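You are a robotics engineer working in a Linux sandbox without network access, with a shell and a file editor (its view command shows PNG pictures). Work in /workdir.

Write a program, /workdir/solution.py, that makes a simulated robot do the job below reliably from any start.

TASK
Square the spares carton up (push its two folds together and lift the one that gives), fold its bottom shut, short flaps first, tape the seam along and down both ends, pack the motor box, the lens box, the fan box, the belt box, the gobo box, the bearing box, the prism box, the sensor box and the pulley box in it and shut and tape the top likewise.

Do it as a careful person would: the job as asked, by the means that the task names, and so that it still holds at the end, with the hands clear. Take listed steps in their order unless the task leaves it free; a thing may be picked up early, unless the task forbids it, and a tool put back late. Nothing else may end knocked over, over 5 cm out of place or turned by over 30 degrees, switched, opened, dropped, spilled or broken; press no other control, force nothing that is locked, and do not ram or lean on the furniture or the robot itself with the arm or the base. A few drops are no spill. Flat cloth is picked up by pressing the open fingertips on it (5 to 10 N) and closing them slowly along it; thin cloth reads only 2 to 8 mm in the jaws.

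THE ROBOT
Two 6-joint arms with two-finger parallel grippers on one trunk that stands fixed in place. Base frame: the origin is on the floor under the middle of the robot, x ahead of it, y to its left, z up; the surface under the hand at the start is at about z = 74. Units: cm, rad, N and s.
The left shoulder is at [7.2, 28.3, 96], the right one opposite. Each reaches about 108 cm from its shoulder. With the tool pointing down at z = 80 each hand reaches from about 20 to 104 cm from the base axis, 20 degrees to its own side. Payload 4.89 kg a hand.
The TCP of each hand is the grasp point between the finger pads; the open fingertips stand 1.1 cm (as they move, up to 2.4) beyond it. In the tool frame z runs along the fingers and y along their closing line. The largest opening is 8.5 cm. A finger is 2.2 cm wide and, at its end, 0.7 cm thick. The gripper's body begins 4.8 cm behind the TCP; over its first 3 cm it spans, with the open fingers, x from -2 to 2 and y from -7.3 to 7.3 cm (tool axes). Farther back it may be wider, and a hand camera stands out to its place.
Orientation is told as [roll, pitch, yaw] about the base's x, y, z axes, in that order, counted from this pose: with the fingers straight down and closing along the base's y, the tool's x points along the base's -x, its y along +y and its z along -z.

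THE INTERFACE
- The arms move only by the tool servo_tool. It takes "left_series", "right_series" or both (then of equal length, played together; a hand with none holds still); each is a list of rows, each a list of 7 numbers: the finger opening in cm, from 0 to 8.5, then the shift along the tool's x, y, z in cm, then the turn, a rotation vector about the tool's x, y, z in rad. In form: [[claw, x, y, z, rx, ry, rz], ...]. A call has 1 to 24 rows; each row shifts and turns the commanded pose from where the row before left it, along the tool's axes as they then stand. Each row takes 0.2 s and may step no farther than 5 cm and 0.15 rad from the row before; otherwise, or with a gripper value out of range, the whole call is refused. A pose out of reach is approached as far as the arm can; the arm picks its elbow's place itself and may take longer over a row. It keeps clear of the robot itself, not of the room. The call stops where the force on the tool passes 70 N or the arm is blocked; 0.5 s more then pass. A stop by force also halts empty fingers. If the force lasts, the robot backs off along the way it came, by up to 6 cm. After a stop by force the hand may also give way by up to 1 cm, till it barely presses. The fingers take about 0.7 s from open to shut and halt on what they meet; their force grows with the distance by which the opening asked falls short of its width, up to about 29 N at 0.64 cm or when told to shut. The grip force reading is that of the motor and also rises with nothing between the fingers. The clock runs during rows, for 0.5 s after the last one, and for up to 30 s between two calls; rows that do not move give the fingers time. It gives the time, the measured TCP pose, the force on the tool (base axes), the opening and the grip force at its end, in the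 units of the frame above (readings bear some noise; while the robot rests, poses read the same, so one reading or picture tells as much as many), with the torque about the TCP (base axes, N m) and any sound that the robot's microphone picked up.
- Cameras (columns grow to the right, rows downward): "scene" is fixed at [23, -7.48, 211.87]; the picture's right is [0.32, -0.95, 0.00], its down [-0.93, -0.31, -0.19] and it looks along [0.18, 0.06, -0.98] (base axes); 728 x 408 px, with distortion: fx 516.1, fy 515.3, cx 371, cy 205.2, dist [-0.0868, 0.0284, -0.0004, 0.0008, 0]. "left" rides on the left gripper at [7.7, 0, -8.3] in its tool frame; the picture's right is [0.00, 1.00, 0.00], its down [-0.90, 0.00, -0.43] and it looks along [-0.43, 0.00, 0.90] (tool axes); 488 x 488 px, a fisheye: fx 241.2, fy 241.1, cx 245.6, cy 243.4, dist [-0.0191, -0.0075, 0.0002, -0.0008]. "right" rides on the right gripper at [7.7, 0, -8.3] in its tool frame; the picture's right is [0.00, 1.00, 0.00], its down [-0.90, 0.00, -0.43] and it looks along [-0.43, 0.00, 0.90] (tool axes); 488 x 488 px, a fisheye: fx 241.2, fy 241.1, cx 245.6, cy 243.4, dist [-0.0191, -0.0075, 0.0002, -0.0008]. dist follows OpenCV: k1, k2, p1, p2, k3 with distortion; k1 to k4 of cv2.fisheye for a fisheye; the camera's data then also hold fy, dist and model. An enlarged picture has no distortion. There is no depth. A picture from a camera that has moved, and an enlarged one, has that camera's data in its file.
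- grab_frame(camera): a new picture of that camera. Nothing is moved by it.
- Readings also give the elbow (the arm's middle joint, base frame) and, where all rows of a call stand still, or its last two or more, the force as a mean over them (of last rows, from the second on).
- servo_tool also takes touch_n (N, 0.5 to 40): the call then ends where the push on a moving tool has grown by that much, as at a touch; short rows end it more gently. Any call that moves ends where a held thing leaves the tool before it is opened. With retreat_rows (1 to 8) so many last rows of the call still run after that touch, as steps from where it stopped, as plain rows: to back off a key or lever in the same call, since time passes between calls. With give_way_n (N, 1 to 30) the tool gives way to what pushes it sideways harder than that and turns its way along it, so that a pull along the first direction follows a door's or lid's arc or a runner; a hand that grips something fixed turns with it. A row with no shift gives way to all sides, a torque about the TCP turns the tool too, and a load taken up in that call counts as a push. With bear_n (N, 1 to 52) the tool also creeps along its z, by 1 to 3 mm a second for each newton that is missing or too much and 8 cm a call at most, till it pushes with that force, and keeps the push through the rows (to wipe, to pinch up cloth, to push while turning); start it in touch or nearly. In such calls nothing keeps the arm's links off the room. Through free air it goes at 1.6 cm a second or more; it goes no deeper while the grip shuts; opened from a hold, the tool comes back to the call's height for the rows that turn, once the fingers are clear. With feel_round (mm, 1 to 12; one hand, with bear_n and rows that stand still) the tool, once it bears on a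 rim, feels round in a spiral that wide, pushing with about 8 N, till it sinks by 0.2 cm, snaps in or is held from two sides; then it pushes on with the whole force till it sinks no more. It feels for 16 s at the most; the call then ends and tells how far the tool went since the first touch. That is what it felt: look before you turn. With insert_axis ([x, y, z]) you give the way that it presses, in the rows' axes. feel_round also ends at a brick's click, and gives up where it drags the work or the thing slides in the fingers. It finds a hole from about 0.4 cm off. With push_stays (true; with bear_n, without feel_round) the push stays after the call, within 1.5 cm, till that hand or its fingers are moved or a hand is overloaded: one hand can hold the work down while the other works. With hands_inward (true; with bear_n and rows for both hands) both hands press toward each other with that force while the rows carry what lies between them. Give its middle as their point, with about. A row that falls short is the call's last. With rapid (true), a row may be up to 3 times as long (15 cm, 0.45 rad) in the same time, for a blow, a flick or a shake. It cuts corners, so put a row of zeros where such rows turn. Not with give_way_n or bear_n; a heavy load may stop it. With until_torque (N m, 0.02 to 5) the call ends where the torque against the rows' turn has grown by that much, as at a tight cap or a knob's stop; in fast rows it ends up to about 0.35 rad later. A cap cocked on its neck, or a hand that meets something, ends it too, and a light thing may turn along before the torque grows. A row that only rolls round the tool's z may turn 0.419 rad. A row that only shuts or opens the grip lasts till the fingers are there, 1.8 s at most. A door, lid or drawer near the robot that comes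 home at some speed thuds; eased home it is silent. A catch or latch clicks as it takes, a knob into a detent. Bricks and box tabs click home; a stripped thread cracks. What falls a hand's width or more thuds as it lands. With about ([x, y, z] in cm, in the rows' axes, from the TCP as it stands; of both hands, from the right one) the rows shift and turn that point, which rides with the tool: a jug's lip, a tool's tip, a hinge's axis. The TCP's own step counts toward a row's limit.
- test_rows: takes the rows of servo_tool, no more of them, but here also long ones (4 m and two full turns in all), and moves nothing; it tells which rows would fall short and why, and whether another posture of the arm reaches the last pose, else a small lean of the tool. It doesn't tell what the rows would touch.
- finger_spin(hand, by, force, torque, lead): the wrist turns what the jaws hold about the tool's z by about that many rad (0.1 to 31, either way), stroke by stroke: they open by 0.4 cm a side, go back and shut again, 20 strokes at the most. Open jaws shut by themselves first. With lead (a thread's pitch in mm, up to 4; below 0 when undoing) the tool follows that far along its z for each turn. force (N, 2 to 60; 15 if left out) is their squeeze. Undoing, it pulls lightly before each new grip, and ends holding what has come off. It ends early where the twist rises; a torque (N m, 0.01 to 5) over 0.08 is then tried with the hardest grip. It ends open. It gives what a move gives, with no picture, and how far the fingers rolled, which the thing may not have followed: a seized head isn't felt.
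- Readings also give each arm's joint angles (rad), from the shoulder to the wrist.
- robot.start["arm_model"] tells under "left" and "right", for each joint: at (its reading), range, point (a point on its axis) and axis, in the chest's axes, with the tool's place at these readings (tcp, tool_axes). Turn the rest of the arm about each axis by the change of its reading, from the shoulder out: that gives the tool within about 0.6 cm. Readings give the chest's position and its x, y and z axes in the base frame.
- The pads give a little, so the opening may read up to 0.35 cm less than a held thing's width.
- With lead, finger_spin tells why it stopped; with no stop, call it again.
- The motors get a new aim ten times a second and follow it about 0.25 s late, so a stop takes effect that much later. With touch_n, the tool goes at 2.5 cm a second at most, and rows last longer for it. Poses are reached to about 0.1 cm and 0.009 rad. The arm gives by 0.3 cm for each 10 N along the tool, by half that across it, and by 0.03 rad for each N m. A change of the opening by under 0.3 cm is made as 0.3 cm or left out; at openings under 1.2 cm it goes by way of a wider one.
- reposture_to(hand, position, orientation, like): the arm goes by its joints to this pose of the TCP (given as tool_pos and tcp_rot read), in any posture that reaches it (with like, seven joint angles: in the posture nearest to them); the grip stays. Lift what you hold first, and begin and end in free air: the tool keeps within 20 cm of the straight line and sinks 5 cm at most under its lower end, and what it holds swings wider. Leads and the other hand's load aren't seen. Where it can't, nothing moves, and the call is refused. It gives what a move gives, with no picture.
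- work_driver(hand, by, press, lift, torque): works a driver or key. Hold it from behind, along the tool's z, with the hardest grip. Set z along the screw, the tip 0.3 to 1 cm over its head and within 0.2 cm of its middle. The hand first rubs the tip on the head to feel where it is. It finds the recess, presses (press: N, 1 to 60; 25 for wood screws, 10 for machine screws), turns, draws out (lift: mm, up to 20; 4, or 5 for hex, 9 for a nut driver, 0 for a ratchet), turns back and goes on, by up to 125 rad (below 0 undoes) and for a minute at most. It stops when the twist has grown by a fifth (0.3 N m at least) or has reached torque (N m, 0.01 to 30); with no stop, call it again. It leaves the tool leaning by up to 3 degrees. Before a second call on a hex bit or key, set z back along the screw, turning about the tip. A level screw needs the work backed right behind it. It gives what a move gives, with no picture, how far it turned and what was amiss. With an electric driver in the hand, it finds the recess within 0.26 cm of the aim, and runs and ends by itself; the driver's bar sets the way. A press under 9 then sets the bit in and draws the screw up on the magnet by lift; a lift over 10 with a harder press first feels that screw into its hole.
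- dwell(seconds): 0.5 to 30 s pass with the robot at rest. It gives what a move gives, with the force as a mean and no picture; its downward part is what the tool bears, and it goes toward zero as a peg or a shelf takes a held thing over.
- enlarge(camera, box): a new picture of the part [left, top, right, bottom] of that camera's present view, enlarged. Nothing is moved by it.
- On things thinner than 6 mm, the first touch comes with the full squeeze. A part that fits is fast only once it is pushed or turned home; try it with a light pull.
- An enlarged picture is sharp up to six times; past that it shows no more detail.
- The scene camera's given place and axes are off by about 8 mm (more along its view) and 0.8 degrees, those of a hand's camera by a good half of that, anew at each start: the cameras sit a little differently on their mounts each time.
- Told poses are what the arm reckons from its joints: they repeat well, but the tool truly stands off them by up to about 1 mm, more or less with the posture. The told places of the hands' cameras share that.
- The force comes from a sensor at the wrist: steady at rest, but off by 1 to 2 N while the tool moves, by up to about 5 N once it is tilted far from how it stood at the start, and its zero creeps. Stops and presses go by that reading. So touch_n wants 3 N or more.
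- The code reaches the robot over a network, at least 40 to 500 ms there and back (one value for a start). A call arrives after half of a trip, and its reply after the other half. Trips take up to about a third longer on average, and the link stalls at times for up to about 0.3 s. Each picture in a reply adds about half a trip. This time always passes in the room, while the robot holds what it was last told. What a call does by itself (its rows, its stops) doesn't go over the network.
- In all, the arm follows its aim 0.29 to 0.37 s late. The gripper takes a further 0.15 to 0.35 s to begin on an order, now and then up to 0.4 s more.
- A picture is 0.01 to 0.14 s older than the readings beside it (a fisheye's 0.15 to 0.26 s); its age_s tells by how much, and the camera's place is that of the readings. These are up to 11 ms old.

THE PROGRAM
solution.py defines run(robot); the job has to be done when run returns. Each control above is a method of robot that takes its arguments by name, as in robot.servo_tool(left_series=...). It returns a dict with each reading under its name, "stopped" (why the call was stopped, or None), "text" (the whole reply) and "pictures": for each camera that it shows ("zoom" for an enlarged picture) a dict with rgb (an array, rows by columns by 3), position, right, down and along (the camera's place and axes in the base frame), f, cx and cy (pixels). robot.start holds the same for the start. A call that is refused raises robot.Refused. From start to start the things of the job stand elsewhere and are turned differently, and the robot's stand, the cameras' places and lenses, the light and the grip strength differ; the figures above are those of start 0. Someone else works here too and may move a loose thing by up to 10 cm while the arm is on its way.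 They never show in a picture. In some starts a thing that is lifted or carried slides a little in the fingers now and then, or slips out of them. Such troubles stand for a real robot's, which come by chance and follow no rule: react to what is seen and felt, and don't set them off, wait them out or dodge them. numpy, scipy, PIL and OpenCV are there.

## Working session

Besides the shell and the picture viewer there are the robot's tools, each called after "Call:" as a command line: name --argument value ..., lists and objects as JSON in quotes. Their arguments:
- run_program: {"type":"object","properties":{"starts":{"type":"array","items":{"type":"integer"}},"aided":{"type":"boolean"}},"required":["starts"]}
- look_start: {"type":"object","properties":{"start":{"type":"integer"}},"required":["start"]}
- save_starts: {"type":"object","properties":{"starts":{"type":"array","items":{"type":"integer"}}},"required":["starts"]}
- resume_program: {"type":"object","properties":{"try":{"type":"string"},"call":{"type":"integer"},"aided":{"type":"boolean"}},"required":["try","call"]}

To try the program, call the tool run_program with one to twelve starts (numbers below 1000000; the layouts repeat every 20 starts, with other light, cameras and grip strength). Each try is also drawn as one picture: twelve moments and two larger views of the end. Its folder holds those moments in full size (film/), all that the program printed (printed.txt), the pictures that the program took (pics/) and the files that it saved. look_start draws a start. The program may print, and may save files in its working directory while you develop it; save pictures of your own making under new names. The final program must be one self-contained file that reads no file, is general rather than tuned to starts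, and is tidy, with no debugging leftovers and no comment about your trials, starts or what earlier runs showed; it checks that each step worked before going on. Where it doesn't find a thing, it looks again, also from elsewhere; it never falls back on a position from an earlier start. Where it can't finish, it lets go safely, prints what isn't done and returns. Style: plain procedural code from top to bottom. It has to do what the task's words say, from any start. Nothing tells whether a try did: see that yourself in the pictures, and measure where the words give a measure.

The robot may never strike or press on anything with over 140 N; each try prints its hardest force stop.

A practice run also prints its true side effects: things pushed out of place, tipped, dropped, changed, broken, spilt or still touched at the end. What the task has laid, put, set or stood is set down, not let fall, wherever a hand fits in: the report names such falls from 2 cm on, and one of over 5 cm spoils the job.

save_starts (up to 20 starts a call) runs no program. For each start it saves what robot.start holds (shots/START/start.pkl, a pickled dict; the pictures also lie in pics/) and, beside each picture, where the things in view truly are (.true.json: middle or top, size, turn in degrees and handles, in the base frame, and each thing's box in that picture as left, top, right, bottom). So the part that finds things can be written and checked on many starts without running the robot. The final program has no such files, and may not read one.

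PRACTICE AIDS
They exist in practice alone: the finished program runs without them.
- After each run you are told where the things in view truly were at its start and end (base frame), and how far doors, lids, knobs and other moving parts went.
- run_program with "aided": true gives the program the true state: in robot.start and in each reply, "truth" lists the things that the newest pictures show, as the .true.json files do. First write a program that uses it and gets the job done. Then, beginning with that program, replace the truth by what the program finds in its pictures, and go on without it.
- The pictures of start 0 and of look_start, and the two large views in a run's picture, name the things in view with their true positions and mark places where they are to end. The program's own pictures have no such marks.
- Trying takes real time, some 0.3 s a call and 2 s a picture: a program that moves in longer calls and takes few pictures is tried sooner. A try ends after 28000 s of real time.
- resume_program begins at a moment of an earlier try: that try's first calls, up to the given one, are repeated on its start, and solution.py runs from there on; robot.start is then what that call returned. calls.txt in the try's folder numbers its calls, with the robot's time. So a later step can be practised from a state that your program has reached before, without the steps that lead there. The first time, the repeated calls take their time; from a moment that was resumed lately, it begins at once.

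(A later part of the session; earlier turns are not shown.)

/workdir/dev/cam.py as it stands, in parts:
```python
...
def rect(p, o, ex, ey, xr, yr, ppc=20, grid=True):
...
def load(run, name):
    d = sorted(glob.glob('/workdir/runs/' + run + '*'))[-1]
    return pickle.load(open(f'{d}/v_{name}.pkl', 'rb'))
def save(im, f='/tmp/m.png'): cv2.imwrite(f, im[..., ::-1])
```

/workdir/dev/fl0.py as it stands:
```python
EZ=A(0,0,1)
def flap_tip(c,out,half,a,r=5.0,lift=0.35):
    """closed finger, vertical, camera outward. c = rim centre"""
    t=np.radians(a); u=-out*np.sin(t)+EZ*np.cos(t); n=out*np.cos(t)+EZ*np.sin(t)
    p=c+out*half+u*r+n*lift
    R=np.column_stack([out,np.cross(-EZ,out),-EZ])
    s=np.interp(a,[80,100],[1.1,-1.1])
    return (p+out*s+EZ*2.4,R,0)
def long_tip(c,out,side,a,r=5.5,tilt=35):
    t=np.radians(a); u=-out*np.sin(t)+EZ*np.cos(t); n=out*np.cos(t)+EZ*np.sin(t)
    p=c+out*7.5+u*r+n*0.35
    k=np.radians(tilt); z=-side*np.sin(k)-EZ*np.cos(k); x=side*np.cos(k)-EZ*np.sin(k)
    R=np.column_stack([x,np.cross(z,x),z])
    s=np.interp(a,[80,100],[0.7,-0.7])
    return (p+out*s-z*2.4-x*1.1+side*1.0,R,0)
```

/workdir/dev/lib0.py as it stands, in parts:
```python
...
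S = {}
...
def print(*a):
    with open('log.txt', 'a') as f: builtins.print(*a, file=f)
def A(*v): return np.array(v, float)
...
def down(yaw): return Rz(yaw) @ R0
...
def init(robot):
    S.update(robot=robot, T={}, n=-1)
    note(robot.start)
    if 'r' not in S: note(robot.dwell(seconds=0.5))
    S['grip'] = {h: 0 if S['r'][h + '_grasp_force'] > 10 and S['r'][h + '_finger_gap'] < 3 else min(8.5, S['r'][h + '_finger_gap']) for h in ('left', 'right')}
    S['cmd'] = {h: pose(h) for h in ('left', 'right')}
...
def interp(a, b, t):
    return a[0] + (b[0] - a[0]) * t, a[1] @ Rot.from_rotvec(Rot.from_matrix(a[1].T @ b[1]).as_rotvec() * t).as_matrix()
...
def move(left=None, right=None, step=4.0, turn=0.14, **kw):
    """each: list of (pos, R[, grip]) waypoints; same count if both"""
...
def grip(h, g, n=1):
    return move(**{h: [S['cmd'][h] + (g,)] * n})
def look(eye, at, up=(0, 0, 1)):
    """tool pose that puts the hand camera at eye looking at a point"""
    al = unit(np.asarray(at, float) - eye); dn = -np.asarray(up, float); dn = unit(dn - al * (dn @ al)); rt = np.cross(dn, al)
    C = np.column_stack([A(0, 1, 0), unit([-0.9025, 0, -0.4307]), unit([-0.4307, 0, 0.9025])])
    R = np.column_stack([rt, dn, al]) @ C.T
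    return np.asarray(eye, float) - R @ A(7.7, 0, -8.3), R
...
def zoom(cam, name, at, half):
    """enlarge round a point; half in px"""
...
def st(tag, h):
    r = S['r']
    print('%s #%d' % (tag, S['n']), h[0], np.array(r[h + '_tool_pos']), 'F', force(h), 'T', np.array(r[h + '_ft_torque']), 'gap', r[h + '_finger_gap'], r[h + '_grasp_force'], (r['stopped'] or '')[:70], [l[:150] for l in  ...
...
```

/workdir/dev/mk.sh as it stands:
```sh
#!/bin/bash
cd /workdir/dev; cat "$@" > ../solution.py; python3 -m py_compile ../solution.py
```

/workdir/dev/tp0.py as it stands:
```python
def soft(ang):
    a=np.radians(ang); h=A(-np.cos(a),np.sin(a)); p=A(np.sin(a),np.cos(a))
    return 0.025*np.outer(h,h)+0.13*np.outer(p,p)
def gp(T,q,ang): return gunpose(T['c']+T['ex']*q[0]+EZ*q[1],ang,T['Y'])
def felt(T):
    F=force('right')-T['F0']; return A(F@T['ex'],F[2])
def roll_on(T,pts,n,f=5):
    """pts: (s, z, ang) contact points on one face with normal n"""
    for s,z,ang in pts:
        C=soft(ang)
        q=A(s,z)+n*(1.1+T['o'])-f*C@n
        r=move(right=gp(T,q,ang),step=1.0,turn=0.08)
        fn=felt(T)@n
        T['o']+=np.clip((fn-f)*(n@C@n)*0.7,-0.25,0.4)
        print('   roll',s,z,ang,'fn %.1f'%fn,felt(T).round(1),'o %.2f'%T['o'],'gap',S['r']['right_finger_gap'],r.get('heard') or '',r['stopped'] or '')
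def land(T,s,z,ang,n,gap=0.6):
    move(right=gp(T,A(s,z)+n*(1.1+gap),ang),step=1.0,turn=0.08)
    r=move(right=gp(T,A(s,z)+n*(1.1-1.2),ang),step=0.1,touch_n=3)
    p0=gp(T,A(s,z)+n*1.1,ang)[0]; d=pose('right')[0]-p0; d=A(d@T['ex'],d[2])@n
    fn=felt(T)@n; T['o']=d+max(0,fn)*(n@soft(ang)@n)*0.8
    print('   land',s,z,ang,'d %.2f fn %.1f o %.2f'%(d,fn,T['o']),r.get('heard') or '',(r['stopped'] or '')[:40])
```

View /tmp/m.png

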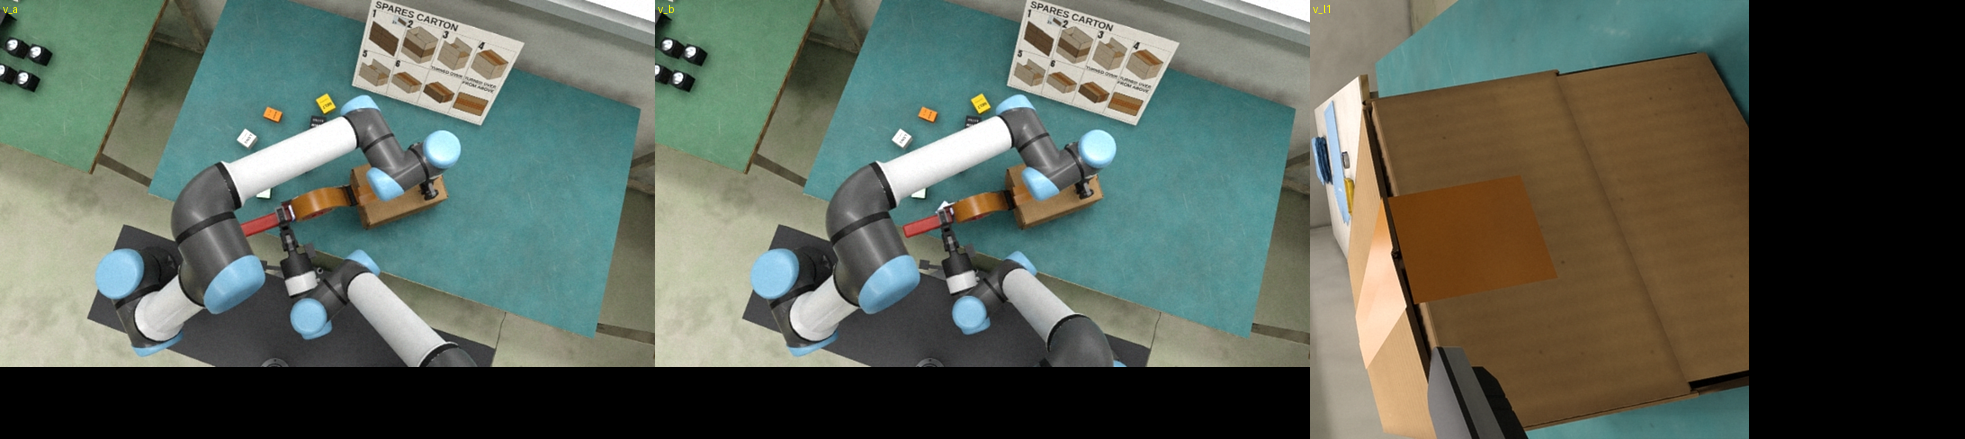

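```bash
cd /workdir/dev
cat > e12.py <<'EOF'
def run(robot):
    init(robot); print(S['T']['spares carton inside'])
    P=A(52,-8,92)
    move(left=look(P+A(0,34,10),P+EZ*10,(0,0,1)),right=(P,down(0),4)); st('l','left'); st('r','right'); zoom('left','h0',P+EZ*10,110)
    move(right=(P,down(90),4)); st('r','right'); zoom('left','h1',P+EZ*10,110)
    grip('right',0); zoom('left','h2',P+EZ*10,110)
EOF
./mk.sh lib0.py kin.py model0.py fl0.py gun0.py tp0.py e12.py
```

```text
(no output)
```

Call:
run_program --starts '[0]' --aided true

```text
start 0: the program ran to its end; ended at 10 s after 6 calls; force stops 0; side effects: none; picture: runs/038_start0/film.png
truly, at the start (base frame, cm): spares carton middle [46.0, -9.5, 74.2], turned -90.0 degrees; motor box middle [63.1, 11.8, 75.8], turned 100.0 degrees; spares carton inside top [41.8, -9.5, 81.8], turned -90.0 degrees; lens box middle [52.2, 30.8, 75.6], turned 163.0 degrees; fan box middle [35.6, 8.6, 75.2], turned 57.0 degrees; belt box middle [70.4, 11.7, 75.1], turned 138.0 degrees; gobo box middle [49.8, 12.4, 75.0], turned -85.0 degrees; bearing box middle [64.1, -5.2, 75.4], turned -148.0 degrees; prism box middle [38.6, 20.4, 75.5], turned 104.0 degrees; sensor box middle [62.1, 26.1, 75.0], turned 176.0 degrees; pulley box middle [48.8, 21.8, 75.3], turned -110.0 degrees; spares carton back top flap middle [54.6, -24.5, 75.1], turned to 0.0 degrees (shut 90.0, open 0.0); carton leaflet middle [88.9, -15.0, 87.3], turned -90.0 degrees; spares carton front top flap middle [54.6, -9.5, 74.2], turned to 0.0 degrees (shut 90.0, open 0.0); spares carton left top flap middle [54.2, -6.0, 74.8], turned to 0.0 degrees (shut 90.0, open 0.0); spares carton back wall middle [46.0, -24.5, 75.1],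 turned to 178.0 degrees (shut 90.0, open 0.0)
truly, at the end (base frame, cm): spares carton middle [46.0, -9.5, 74.2], turned -90.0 degrees; motor box middle [63.1, 11.8, 75.8], turned 100.0 degrees; spares carton inside top [41.8, -9.5, 81.8], turned -90.0 degrees; lens box middle [52.2, 30.8, 75.6], turned 163.0 degrees; fan box middle [35.6, 8.6, 75.2], turned 57.0 degrees; belt box middle [70.4, 11.7, 75.1], turned 138.0 degrees; gobo box middle [49.8, 12.4, 75.0], turned -85.0 degrees; bearing box middle [64.1, -5.2, 75.4], turned -148.0 degrees; prism box middle [38.6, 20.4, 75.5], turned 104.0 degrees; sensor box middle [62.1, 26.1, 75.0], turned 176.0 degrees; pulley box middle [48.8, 21.8, 75.3], turned -110.0 degrees; spares carton left top flap middle [54.2, -6.0, 74.8], turned to 0.0 degrees (shut 90.0, open 0.0); spares carton front top flap middle [54.6, -9.5, 74.2], turned to 0.0 degrees (shut 90.0, open 0.0); spares carton left wall middle [46.0, -6.0, 74.8], turned to 2.0 degrees (shut 90.0, open 0.0); spares carton left bottom flap middle [37.8, -6.0, 74.8], turned to 0.0 degrees (shut 90.0, open 0.0); spares carton front bottom flap middle [37.4, -9.5, 74.2], turned to 0.0 degrees (shut 90.0, open 0.0)
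truly, parts that move: spares carton back top flap turns from 90 (shut) to 0 (open) degrees: 0 at the start, 0 to 0 on the way, 0 at the end; spares carton front top flap turns from 90 (shut) to 0 (open) degrees: 0 at the start, 0 to 0 on the way, 0 at the end; spares carton left top flap turns from 90 (shut) to 0 (open) degrees: 0 at the start, 0 to 0 on the way, 0 at the end; spares carton back wall turns from 90 (shut) to 0 (open) degrees: 178 at the start, 178 to 178 on the way, 178 at the end; spares carton left wall turns from 90 (shut) to 0 (open) degrees: 2 at the start, 2 to 2 on the way, 2 at the end; spares carton left bottom flap turns from 90 (shut) to 0 (open) degrees: 0 at the start, 0 to 0 on the way, 0 at the end; spares carton front bottom flap turns from 90 (shut) to 0 (open) degrees: 0 at the start, 0 to 0 on the way, 0 at the end
```

```bash
cd /workdir/dev; cat ../runs/038*/log.txt; python3 - <<'EOF'
exec(open('cam.py').read())
save(np.hstack([rect(load('038',n),(52,-8,92),(-1,0,0),(0,0,1),(-13,13),(-4,24),24) for n in ('h0','h1','h2')]))
EOF
```

```text
{'name': 'spares carton inside', 'top': [41.8, -9.5, 81.8], 'size': [20.8, 13.8], 'yaw': -90.0}
l #1 l [52.   15.17 98.62] F [1.8 4.7 5.8] T [ 0.99 -0.08 -0.32] gap 8.53 0.1  
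r #1 r [52.07 -7.96 91.96] F [ 0.5 -0.4  0.3] T [0.05 0.08 0.01] gap 4.04 0.0  
r #3 r [52.1  -7.96 91.99] F [ 0.3 -0.2  0.1] T [0.02 0.03 0.05] gap 4.04 0.0  
```

View /tmp/m.png

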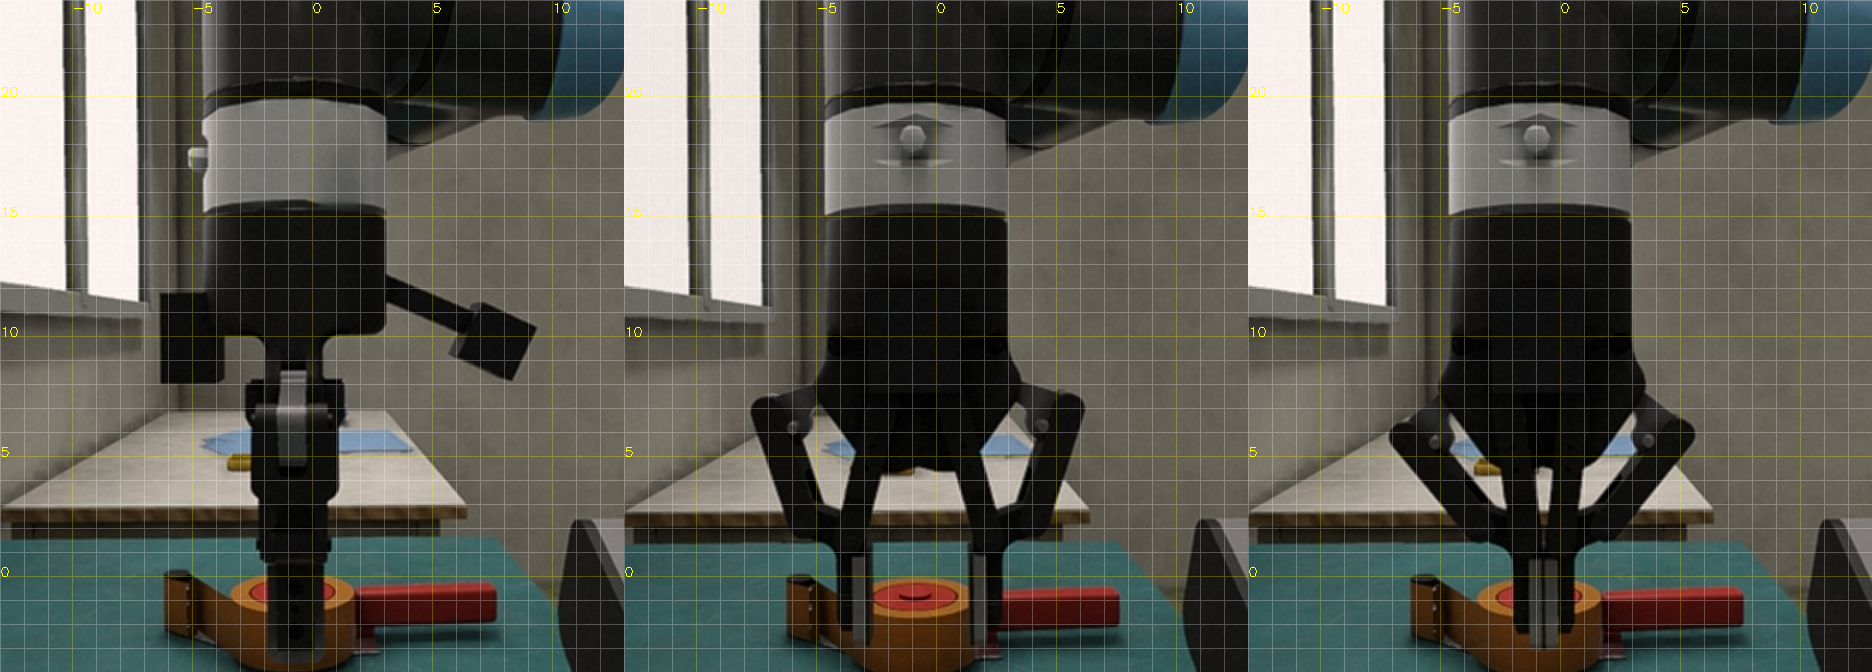

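```bash
cd /workdir/dev
ls ../shots/3 ../shots/3/pics; python3 - <<'EOF'
import json,glob,pickle
print(json.load(open(glob.glob('/workdir/shots/3/pics/*scene*.true.json')[0])))
EOF
```

```text
../shots/3:
pics
start.pkl

../shots/3/pics:
000_left.json
000_left.png
000_left.true.json
000_right.json
000_right.png
000_right.true.json
000_scene.json
000_scene.png
000_scene.true.json
{'time_s': 0.0, 'things': [{'name': 'spares carton', 'centre': [50.0, -22.2, 74.2], 'size': [22.0, 9.6, 0.4], 'yaw': -72.0, 'tilt': 0, 'foot_top_z': [74.0, 74.3]}, {'name': 'motor box', 'centre': [56.9, 13.8, 75.8], 'size': [4.6, 4.6, 3.6], 'yaw': -168.0, 'tilt': 0, 'foot_top_z': [74.0, 77.6], 'box': [293, 147, 315, 170]}, {'name': 'spares carton inside', 'top': [46.0, -23.6, 81.8], 'size': [20.8, 13.8], 'yaw': -72.0}, {'name': 'lens box', 'centre': [43.0, 15.8, 75.6], 'size': [4.2, 4.2, 3.2], 'yaw': 17.0, 'tilt': 0, 'foot_top_z': [74.0, 77.2], 'box': [264, 193, 285, 213]}, {'name': 'fan box', 'centre': [67.1, -15.1, 75.2], 'size': [4.5, 4.5, 2.4], 'yaw': 47.0, 'tilt': 0, 'foot_top_z': [74.0, 76.4], 'box': [408, 152, 431, 176]}, {'name': 'belt box', 'centre': [71.0, -6.6, 75.1], 'size': [4.0, 5.2, 2.2], 'yaw': -129.0, 'tilt': 0, 'foot_top_z': [74.0, 76.2], 'box': [382, 129, 407, 152]}, {'name': 'gobo box', 'centre': [41.1, 5.8, 75.0], 'size': [3.8, 3.8, 2.0], 'yaw': 103.0, 'tilt': 0, 'foot_top_z': [74.0, 76.0], 'box': [298, 216, 316, 233]}, {'name': 'bearing box', 'centre': [55.0, -3.4, 75.4], 'size': [3.4, 3.4, 2.8], 'yaw': 86.0, 'tilt': 0, 'foot_top_z': [74.0, 76.8], 'box': [353, 178, 370, 197]}, {'name': 'prism box', 'centre': [65.4, 8.4, 75.5], 'size': [4.0, 4.0, 3.0], 'yaw': 27.0, 'tilt': 0, 'foot_top_z': [74.0, 77.0], 'box': [327, 129, 343, 149]}, {'name': 'sensor box', 'centre': [41.5, -2.2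, 75.0], 'size': [3.2, 5.0, 2.0], 'yaw': -95.0, 'tilt': 0, 'foot_top_z': [74.0, 76.0], 'box': [326, 222, 347, 246]}, {'name': 'pulley box', 'centre': [49.7, 8.3, 75.3], 'size': [3.2, 3.2, 2.6], 'yaw': 84.0, 'tilt': 0, 'foot_top_z': [74.0, 76.6], 'box': [303, 182, 320, 200]}, {'name': 'spares carton back wall', 'centre': [54.8, -36.4, 75.1], 'moves': 'turns', 'axis': [-0.95, -0.32, 0.0], 'pivot': [58.2, -46.9, 74.9], 'now': 178.0, 'shut_open': [90.0, 0.0], 'box': [438, 214, 527, 257]}, {'name': 'spares carton back top flap', 'centre': [62.9, -33.7, 75.1], 'handles': [[65.8, -32.8, 75.1]], 'moves': 'turns', 'axis': [-0.32, 0.95, 0.0], 'pivot': [59.3, -34.9, 75.1], 'now': 0.0, 'shut_open': [90.0, 0.0], 'box': [440, 186, 510, 217]}, {'name': 'spares carton back bottom flap', 'centre': [46.6, -39.2, 75.1], 'handles': [[44.9, -43.5, 75.1]], 'moves': 'turns', 'axis': [0.32, -0.95, 0.0], 'pivot': [50.2, -38.0, 75.1], 'now': 0.0, 'shut_open': [90.0, 0.0], 'box': [440, 251, 527, 287]}, {'name': 'spares carton front top flap', 'centre': [58.2, -19.5, 74.2], 'handles': [[61.0, -18.5, 74.2]], 'moves': 'turns', 'axis': [0.32, -0.95, 0.0], 'pivot': [54.6, -20.7, 74.2], 'now': 0.0, 'shut_open': [90.0, 0.0], 'box': [383, 184, 441, 214]}, {'name': 'red tape gun', 'centre': [56.6, -55.0, 76.9], 'size': [30.7, 12.5, 5.8], 'yaw': 7.0, 'tilt': 0, 'foot_top_z': [74.0, 79.8], 'handles': [[47.5, -57.8, 76.9]], 'box': [530, 234, 580, 318]}]}
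```

```bash
cd /workdir/dev; cat > lay.py <<'EOF'
exec(open('/workdir/dev/cam.py').read())
import json
def layout(i):
    T={}
    for f in glob.glob(f'/workdir/shots/{i}/pics/*.true.json'):
        for t in json.load(open(f))['things']: T[t['name']]=t
    return T
def start(i): return pickle.load(open(f'/workdir/shots/{i}/start.pkl','rb'))
EOF
python3 - <<'EOF'
exec(open('lay.py').read())
ims=[]
for i in range(20):
    T=layout(i); p=start(i)['pictures']['scene']
    k=3.2
    im=rect(p,(0,0,74),(0,-1,0),(1,0,0),(-48,85),(12,102),k,False).copy()
    def px(x,y): return (int((-y+48)*k),int((102-x)*k))
    def poly(c,yaw,x0,x1,y0,y1,col):
        a=np.radians(yaw); e=np.array([np.cos(a),np.sin(a)]); f=np.array([-e[1],e[0]])
        cv2.polylines(im,[np.array([px(*(np.array(c[:2])+e*x+f*y)) for x,y in ((x0,y0),(x1,y0),(x1,y1),(x0,y1))])],True,col,1)
    for n,t in T.items():
        if n.endswith(' box') or 'gun' in n or 'leaflet' in n: poly(t['centre'],t['yaw'],-t['size'][0]/2,t['size'][0]/2,-t['size'][1]/2,t['size'][1]/2,(255,255,0))
    t=T['spares carton']; poly(t['centre'],t['yaw'],-11,26,-12.3,12.3,(255,0,0)); poly(t['centre'],t['yaw'],-11,11,-12.3,12.3,(255,0,0))
    cv2.circle(im,px(50,-16),4,(0,0,255),-1)
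    cv2.putText(im,str(i),(4,18),0,0.7,(255,255,0),2); ims.append(im)
save(np.vstack([np.hstack(ims[r*4:r*4+4]) for r in range(5)]))
EOF
```

```text
Traceback (most recent call last):
  File "<stdin>", line 13, in <module>
KeyError: 'spares carton'
```

View /tmp/m.png

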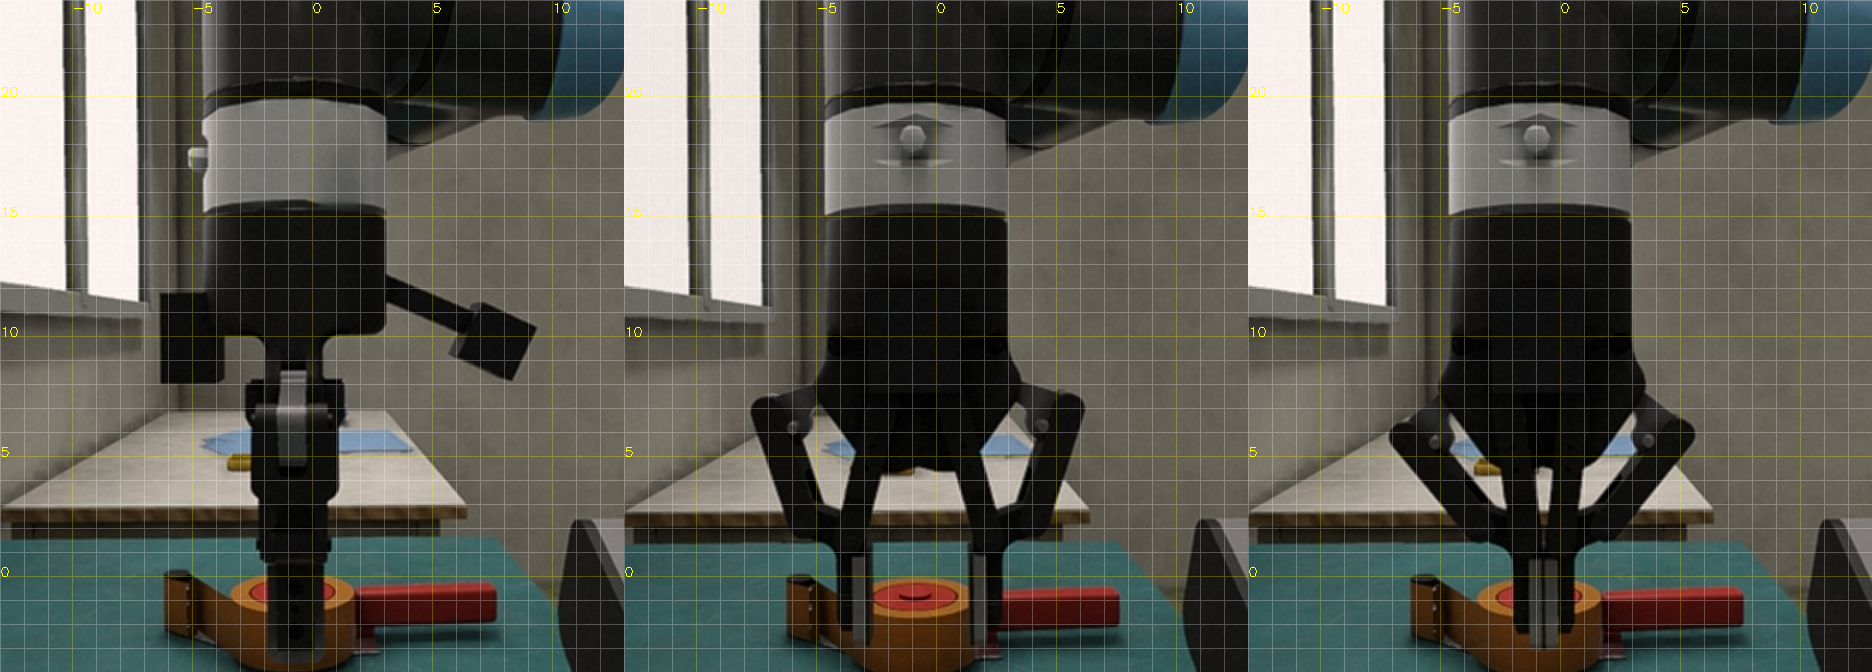

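```bash
cd /workdir/dev; cat > o2.py <<'EOF'
exec(open('lay.py').read())
ims=[]
for i in range(20):
    T=layout(i); p=start(i)['pictures']['scene']
    k=3.2
    im=rect(p,(0,0,74),(0,-1,0),(1,0,0),(-48,85),(12,102),k,False).copy()
    def px(x,y): return (int((-y+48)*k),int((102-x)*k))
    def poly(c,yaw,x0,x1,y0,y1,col):
        a=np.radians(yaw); e=np.array([np.cos(a),np.sin(a)]); f=np.array([-e[1],e[0]])
        cv2.polylines(im,[np.array([px(*(np.array(c[:2])+e*x+f*y)) for x,y in ((x0,y0),(x1,y0),(x1,y1),(x0,y1))])],True,col,1)
    for n,t in T.items():
        if n.endswith(' box') or 'gun' in n or 'leaflet' in n: poly(t['centre'],t['yaw'],-t['size'][0]/2,t['size'][0]/2,-t['size'][1]/2,t['size'][1]/2,(255,255,0))
    t=T.get('spares carton')
    if t: poly(t['centre'],t['yaw'],-11,26,-12.3,12.3,(255,0,0)); poly(t['centre'],t['yaw'],-11,11,-12.3,12.3,(255,0,0))
    else: print(i,[(n,t.get('centre')) for n,t in T.items() if 'carton' in n])
    cv2.circle(im,px(50,-16),4,(0,0,255),-1)
    cv2.putText(im,str(i),(4,18),0,0.7,(255,255,0),2); ims.append(im)
save(np.vstack([np.hstack(ims[r*4:r*4+4]) for r in range(5)]))
EOF
python3 o2.py
```

```text
5 [('spares carton inside', None), ('spares carton back bottom flap', [60.4, -37.6, 75.1]), ('spares carton front bottom flap', [45.5, -40.0, 74.2]), ('spares carton left bottom flap', [42.0, -40.2, 74.8]), ('spares carton back wall', [59.0, -29.1, 75.1]), ('spares carton left wall', [40.7, -32.0, 74.8])]
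15 [('spares carton inside', None), ('spares carton back bottom flap', [62.4, -22.9, 75.1]), ('spares carton front bottom flap', [47.8, -26.2, 74.2]), ('spares carton left bottom flap', [44.3, -26.6, 74.8]), ('spares carton back wall', [60.5, -14.4, 75.1]), ('carton leaflet', [86.5, -21.1, 87.3])]
17 [('spares carton inside', None), ('spares carton back wall', [54.5, -17.3, 75.1]), ('spares carton back bottom flap', [47.3, -12.5, 75.1]), ('spares carton right bottom flap', [45.6, -15.7, 74.4]), ('spares carton back top flap', [61.7, -22.0, 75.1]), ('spares carton front bottom flap', [55.5, 0.0, 74.2]), ('spares carton left wall', [64.6, -1.8, 74.8])]
```

View /tmp/m.png

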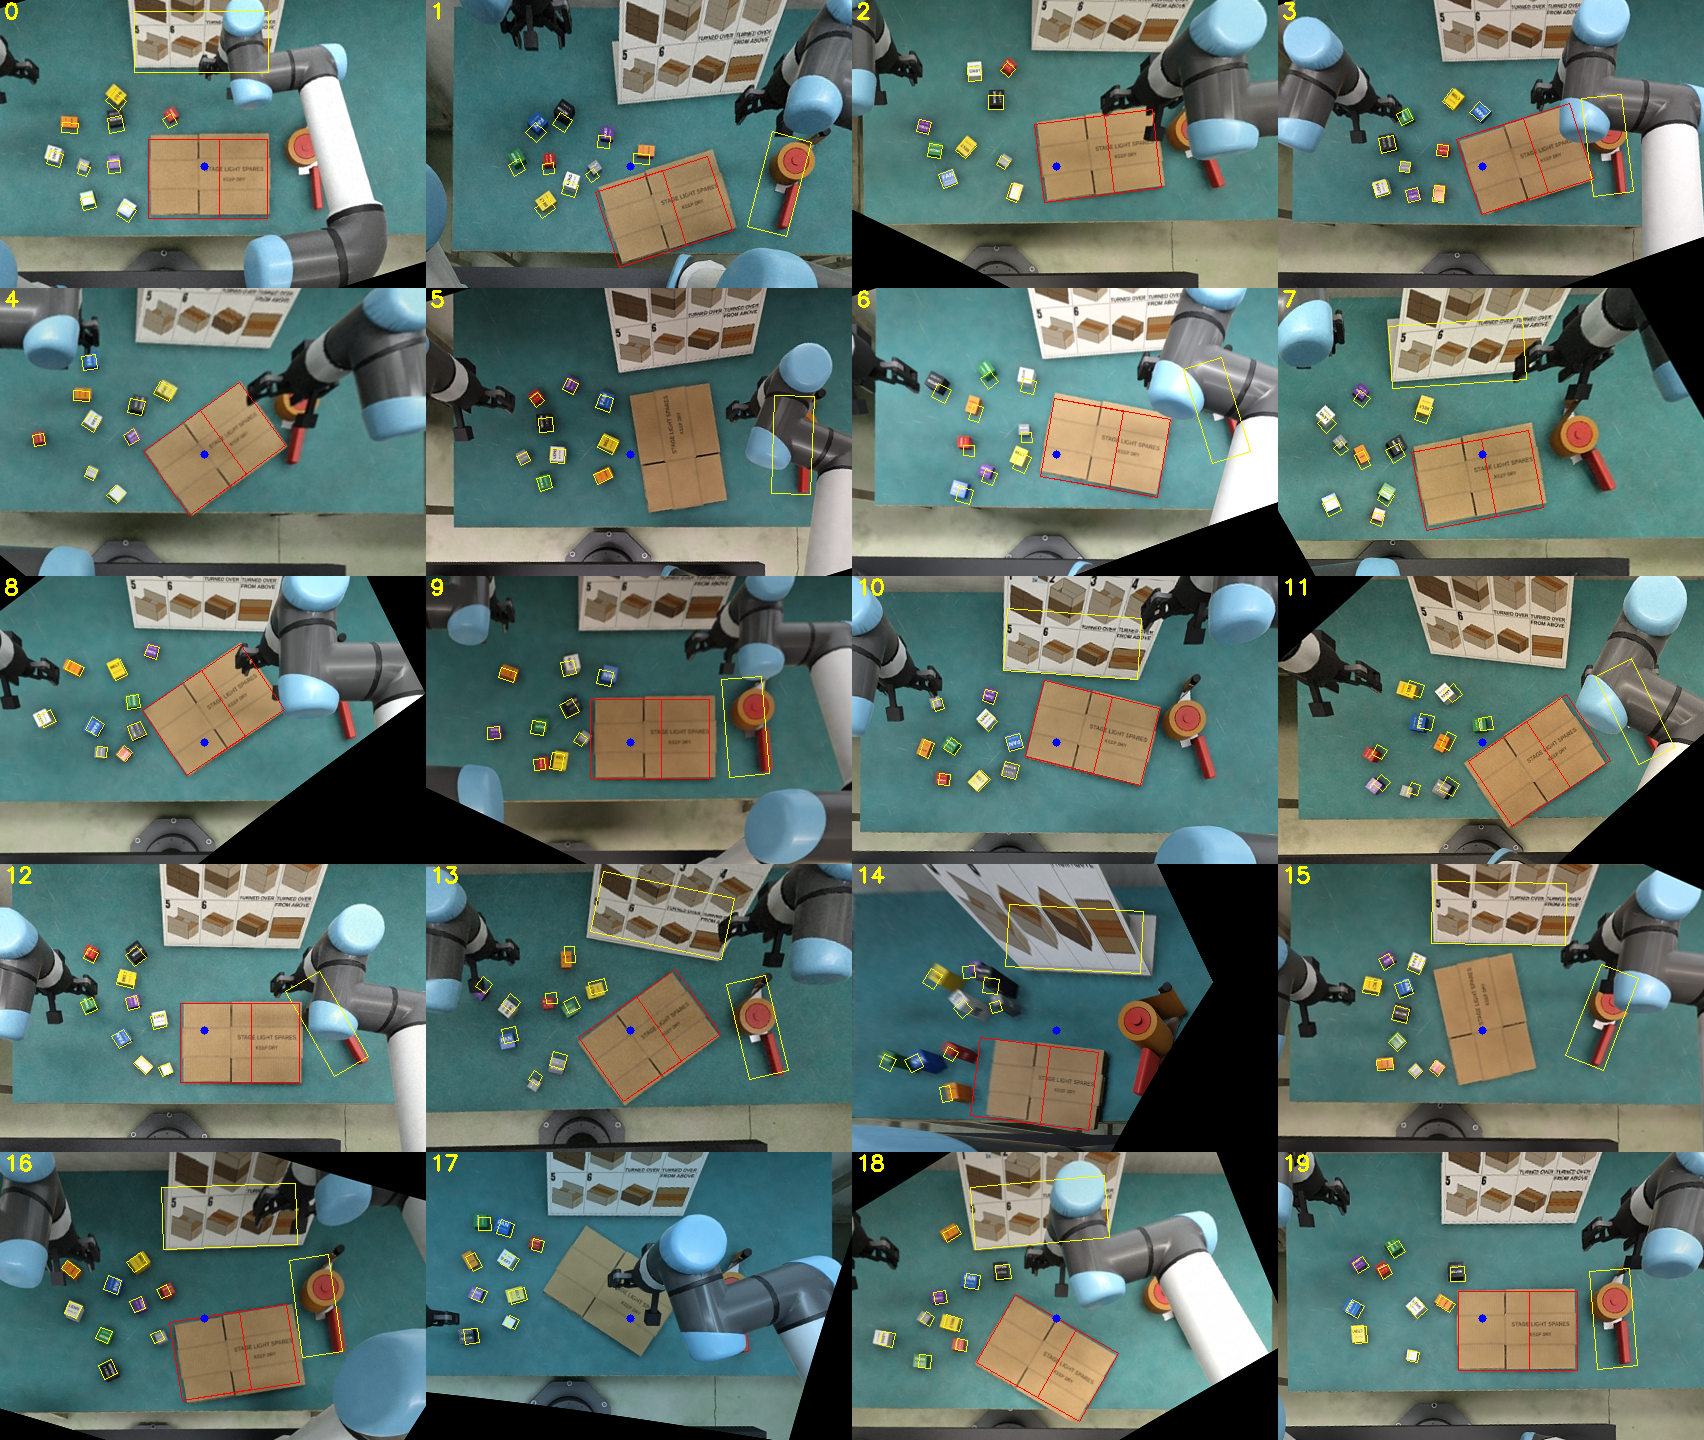

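```bash
cd /workdir/dev; python3 - <<'EOF'
exec(open('lay.py').read())
print(cv2.__version__)
for i in range(20):
    s=start(i); T=layout(i)
    print(i,s['left_tool_pos'],s['left_tcp_rot'],s['right_tool_pos'],s['right_tcp_rot'],s['chest position'],{t['foot_top_z'][0] for t in T.values() if 'foot_top_z' in t},np.round(s['pictures']['scene']['position']))
print(s['arm_model']['left']['range'],s['arm_model']['right']['range']); print({k:(v if k!='rgb' else v.shape) for k,v in s['pictures']['left'].items()})
EOF
```

```text
4.12.0
0 [65.73, 33.88, 100.16] [0.0, 0.0, 0.0] [66.49, -19.67, 99.96] [0.0, 0.0, 0.0] [0.01, 0.01, 96.01] {74.0} [ 23.  -7. 212.]
1 [63.05, 8.59, 102.16] [0.0, 0.0, 0.002] [47.6, -41.4, 100.32] [0.0, 0.0, 0.0] [-0.01, -0.02, 96.01] {74.0} [  2.  -4. 177.]
2 [62.78, 27.85, 104.38] [0.0, 0.0, 0.0] [54.7, -22.98, 106.7] [0.0, 0.0, 0.0] [0.01, 0.01, 96.01] {74.0} [ 29.   9. 177.]
3 [55.26, 9.31, 100.14] [0.0, 0.0, 0.0] [57.07, -34.23, 103.39] [0.0, 0.0, 0.0] [0.0, -0.02, 96.01] {74.0} [ 24. -18. 178.]
4 [65.12, 26.53, 103.58] [0.0, 0.0, 0.0] [53.21, -17.64, 106.66] [-0.002, 0.002, 0.002] [-0.0, -0.01, 96.01] {74.0} [ 25.  22. 173.]
5 [54.25, 14.12, 105.53] [0.0, 0.0, 0.002] [54.27, -46.23, 97.39] [0.0, -0.002, 0.0] [-0.01, 0.0, 96.01] {74.0} [ 30. -22. 180.]
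6 [54.38, 13.54, 106.19] [0.0, 0.0, 0.0] [56.09, -44.5, 105.86] [0.0, 0.002, 0.0] [-0.0, 0.02, 95.99] {74.0} [ 25. -31. 174.]
7 [61.12, 35.2, 106.26] [0.0, 0.0, 0.0] [54.78, -11.86, 107.2] [0.0, 0.0, 0.0] [-0.01, 0.01, 96.01] {74.0} [ 21.  31. 172.]
8 [60.57, 24.18, 99.77] [0.0, -0.002, 0.0] [59.81, -28.44, 107.02] [0.002, 0.0, 0.001] [-0.0, -0.02, 96.0] {74.0} [ 32. -14. 176.]
9 [71.03, 26.84, 100.82] [-0.002, -0.002, 0.002] [64.69, -28.94, 98.14] [-0.002, 0.002, 0.0] [0.0, -0.01, 96.0] {74.0} [ 12.  15. 206.]
10 [52.62, 19.27, 106.67] [0.0, 0.0, 0.0] [66.29, -35.16, 108.28] [-0.004, -0.002, 0.002] [-0.0, -0.0, 96.01] {74.0} [ 23.  -2. 180.]
11 [55.95, 2.84, 104.45] [0.0, 0.0, 0.0] [54.97, -52.66, 104.81] [0.0, 0.0, 0.002] [0.0, -0.01, 96.0] {74.0} [ 28. -40. 172.]
12 [53.1, 17.93, 97.48] [0.0, 0.0, 0.0] [53.72, -36.36, 97.4] [0.0, 0.0, 0.0] [0.01, 0.02, 96.01] {74.0} [ 26. -10. 176.]
13 [64.3, 18.94, 103.92] [0.0, 0.0, 0.002] [66.76, -36.62, 107.88] [-0.001, 0.002, 0.002] [-0.01, -0.02, 95.99] {74.0} [ 39.  -1. 178.]
14 [55.01, 33.5, 100.37] [0.0, 0.0, 0.0] [55.22, -9.68, 100.26] [0.0, 0.0, 0.0] [0.02, -0.02, 96.01] {74.0} [  7. -85. 111.]
15 [51.56, 22.02, 105.03] [0.0, 0.0, 0.002] [60.52, -36.1, 103.93] [-0.003, -0.002, 0.002] [0.01, -0.01, 96.01] {74.0} [ 34.  -5. 180.]
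16 [52.14, 20.62, 101.02] [0.0, 0.002, 0.0] [64.44, -28.18, 97.19] [0.0, 0.002, 0.0] [0.0, -0.0, 96.01] {74.0} [ 10.   3. 175.]
17 [47.46, 35.66, 98.68] [0.0, 0.0, 0.0] [54.92, -11.22, 104.28] [0.0, 0.0, 0.0] [0.01, -0.01, 96.02] {74.0} [ 42.   7. 174.]
18 [54.37, 27.5, 104.37] [0.0, -0.002, 0.002] [54.48, -13.34, 101.27] [0.0, 0.0, 0.0] [0.01, 0.01, 95.99] {74.0} [ 23.  -5. 176.]
19 [69.34, 24.49, 99.92] [0.0, 0.0, 0.0] [58.55, -40.54, 103.97] [0.0, 0.0, 0.0] [0.0, -0.0, 95.99] {74.0} [ 24.  -2. 177.]
[[-2.96706, 2.96706], [-1.65806, 1.95477], [0.0, 0.0], [0.03491, 2.86234], [-1.15192, 4.76475], [-2.96706, 2.96706], [-3.05433, 3.05433]] [[-2.96706, 2.96706], [-1.65806, 1.95477], [0.0, 0.0], [0.03491, 2.86234], [-1.15192, 4.76475], [-2.96706, 2.96706], [-3.05433, 3.05433]]
{'position': array([ 61.59,  24.51, 108.15]), 'right': array([-2.e-04,  1.e+00,  8.e-04]), 'down': array([ 9.028e-01, -2.000e-04,  4.300e-01]), 'along': array([ 4.300e-01,  8.000e-04, -9.028e-01]), 'f': 241.2, 'cx': 245.6, 'cy': 243.4, 'fy': 241.1, 'dist': array([-0.0191, -0.0075,  0.0002, -0.0008]), 'model': 'fisheye', 'age_s': 0.211, 'rgb': (488, 488, 3)}
```

```bash
cd /workdir/dev
cat > p1.py <<'EOF'
"""Squares up, tapes, packs and seals the spares carton with two arms."""
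import cv2
import numpy as np
from scipy.optimize import least_squares, linear_sum_assignment
from scipy.spatial.transform import Rotation

HANDS = ('left', 'right')
UP = np.array([0.0, 0.0, 1.0])
DOWN = np.diag([-1.0, 1.0, -1.0])        # tool axes with the fingers straight down
S = {}                                   # the robot, its last reading and what is known of the scene


class Trouble(Exception):
    """A step did not work and cannot be repaired."""


# ---------------------------------------------------------------- geometry

def vec(*v):
    return np.array(v, float)


def unit(v):
    return np.asarray(v, float) / np.linalg.norm(v)


def rot(axis, deg):
    return Rotation.from_rotvec(unit(axis) * np.radians(deg)).as_matrix()


def wrap(deg, period=360.0):
    return (deg + period / 2) % period - period / 2


def axes(yaw):
    """The level directions along and across a heading."""
    R = rot(UP, yaw)
    return R[:, 0], R[:, 1]


def down(yaw):
    return rot(UP, yaw) @ DOWN


def leaning(out, deg):
    """Tool axes with the camera side facing `out` and the hand leaning that way."""
    t = np.radians(deg)
    z = -out * np.sin(t) - UP * np.cos(t)
    x = out * np.cos(t) - UP * np.sin(t)
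    return np.column_stack([x, np.cross(z, x), z])


def turn_between(a, b):
    return Rotation.from_matrix(a.T @ b).as_rotvec()


def above(p, height):
    """The point at that height over the table, over p."""
    return vec(p[0], p[1], S['table'] + height)


def tip_reach(gap):
    """How far the fingertips stand beyond the TCP at an opening."""
    return float(np.interp(gap, [0, 2, 4, 6, 8.5], [2.4, 2.35, 2.2, 1.85, 1.1]))


# ---------------------------------------------------------------- moving

def call(name, **args):
    reply = getattr(S['robot'], name)(**args)
    if 'left_tool_pos' in reply:
        S['reading'] = reply
    S['heard'] += str(reply.get('heard') or '')
    S['moved'] = name in ('servo_tool', 'reposture_to')
    return reply


def pose(hand):
    r = S['reading']
    return vec(*r[hand + '_tool_pos']), Rotation.from_euler('xyz', r[hand + '_tcp_rot']).as_matrix() @ DOWN


def force(hand):
    return vec(*S['reading'][hand + '_wrist_force'])


def gap(hand):
    return S['reading'][hand + '_finger_gap']


def rest(seconds=0.5):
    call('dwell', seconds=seconds)


def move(left=None, right=None, step=4.0, turn=0.14, **options):
    """Drives the hands together through waypoints (position, axes[, opening]).

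    Returns why the move ended early, or None."""
    ways = {h: [w] if isinstance(w, tuple) else w for h, w in zip(HANDS, (left, right)) if w is not None}
    path = {h: [S['aim'][h] + (S['opening'][h],)] for h in ways}
    for i in range(max(map(len, ways.values()))):
        legs = {h: (path[h][-1], w[min(i, len(w) - 1)]) for h, w in ways.items()}
        n = int(np.ceil(max(max(np.linalg.norm(b[0] - a[0]) / step, np.linalg.norm(turn_between(a[1], b[1])) / turn, 1)
                            for a, b in legs.values())))
        for h, (a, b) in legs.items():
            spin = turn_between(a[1], b[1])
            path[h] += [(a[0] + (b[0] - a[0]) * t, a[1] @ Rotation.from_rotvec(spin * t).as_matrix(),
                         b[2] if len(b) > 2 else a[2]) for t in np.arange(1, n + 1) / n]
    for i in range(0, len(path[h]) - 1, 24):
        series = {}
        for h in ways:
            part = path[h][i:i + 25]
            series[h + '_series'] = [[float(v) for v in (b[2], *a[1].T @ (b[0] - a[0]), *turn_between(a[1], b[1]))]
                                     for a, b in zip(part, part[1:])]
            S['aim'][h], S['opening'][h] = part[-1][:2], part[-1][2]
        why = call('servo_tool', **series, **options)['stopped']
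        for h in ways:
            p, R = pose(h)
            slack = 1 + np.linalg.norm(force(h)) / 15
            short = (np.linalg.norm(p - S['aim'][h][0]) > 0.7 * slack
                     or np.linalg.norm(turn_between(R, S['aim'][h][1])) > 0.05 * slack)
            if why or short or 'bear_n' in options:
                S['aim'][h] = (p, R)
            if short and 'bear_n' not in options:
                why = why or 'the %s hand fell short' % h
        if why:
            return why
    return None


def go(left=None, right=None, **options):
    """A move that has to arrive."""
    why = move(left, right, **options)
    if why:
        raise Trouble('a move was stopped: ' + why)


def shifted(hand, by):
    p, R = S['aim'][hand]
    return p + by, R


def grip(hand, opening):
    move(**{hand: S['aim'][hand] + (opening,)})
EOF
cat > dbg.py <<'EOF'

# ======== dev only
import pickle, builtins, traceback, warnings, time
warnings.filterwarnings('ignore')
np.set_printoptions(precision=2, suppress=True, linewidth=170)
D = dict(n=0, T={}, pics=0, verbose=False)
def log(*a):
    with open('log.txt', 'a') as f: builtins.print(*a, file=f)
_call = call
def call(name, **args):
    D['n'] += 1
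    try: r = _call(name, **args)
    except Exception as e:
        log('#%d %s REFUSED %s' % (D['n'], name, e)); raise
    if r.get('truth'):
        D['last'] = {t['name']: t for t in r['truth']}; D['T'].update(D['last'])
    for k, p in (r.get('pictures') or {}).items():
        pickle.dump(dict(p, truth=D.get('last'), cam=args.get('camera'), reading={a: b for a, b in S['reading'].items() if a not in ('pictures', 'truth', 'text', 'arm_model')}), open('q%03d.pkl' % D['n'], 'wb'))
    extra = [l[:200] for l in r['text'].split('\n') if l and l.split(':')[0] not in r and name in ('servo_tool', 'reposture_to')]
    if D['verbose'] and name not in ('grab_frame', 'enlarge') or extra or (r.get('stopped') and 'touch_n' not in args) or (r.get('heard') or 'rip') != 'rip':
        st(name[:5], *extra)
    return r
def st(tag='', *more):
    r = S['reading']
    log('#%d %s t%.0f' % (D['n'], tag, r['time']), 'L', pose('left')[0].round(1), force('left').round(1), gap('left'), 'R', pose('right')[0].round(1), force('right').round(1), gap('right'), (r['stopped'] or '')[:90], r.get('heard') or '', *more)
def shot(name, cam='scene', box=None):
    r = call('grab_frame', camera=cam) if box is None else call('enlarge', camera=cam, box=box)
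    p = next(iter(r['pictures'].values())); cv2.imwrite('v_%s.png' % name, p['rgb'][..., ::-1])
    T = D.get('last', {}); c = T.get('spares carton', {})
    log('   ', name, '#%d' % D['n'], c.get('centre'), c.get('yaw'), c.get('tilt'), 'in', T.get('spares carton inside', {}).get('top'), T.get('spares carton inside', {}).get('yaw'),
        ' '.join('%s=%.1f' % (''.join(w[0] for w in n.split()[2:]), t['now']) for n, t in sorted(T.items()) if 'now' in t))
    return p
def dev_init(robot, n0=0):
    S.update(robot=robot, heard='', moved=False, table=74.0, reading=robot.start)
    D['n'] = n0
    if 'left_tool_pos' not in robot.start: rest()
    r = S['reading']
    S['aim'] = {h: pose(h) for h in HANDS}
    S['opening'] = {h: 0 if r[h + '_grasp_force'] > 10 and gap(h) < 3 else min(8.5, gap(h)) for h in HANDS}
    for t in robot.start.get('truth') or []: D['T'][t['name']] = t
EOF
cat > e13.py <<'EOF'
def run(robot):
    dev_init(robot)
    go(left=(above(S['aim']['left'][0],34),DOWN),right=(above(S['aim']['right'][0],34),DOWN))
    def view(at,side,yaw,lean,dist):
        R=rot(axes(yaw)[1],lean)@down(yaw)
        R=rot(UP,yaw)@leaning(vec(-1,0,0),lean)
        al=R@vec(-.4307,0,.9025)
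        return (above(at,0)-al*dist-R@vec(7.7,0,-8.3),R)
    for yaw,lean,dist in ((0,-25,46),(-75,5,42),(0,10,34),(75,-15,32),(75,-45,40)):
        l=view((54,14),1,yaw,lean,dist); r=view((54,-48),-1,-yaw,lean,dist)
        why=move(left=l,right=r); rest(); st(str(why))
        for h in HANDS: shot('%s%d'%(h[0],D['n']),h)
        shot('s%d'%D['n'])
EOF
./mk.sh p1.py dbg.py e13.py
```

```text
(no output)
```

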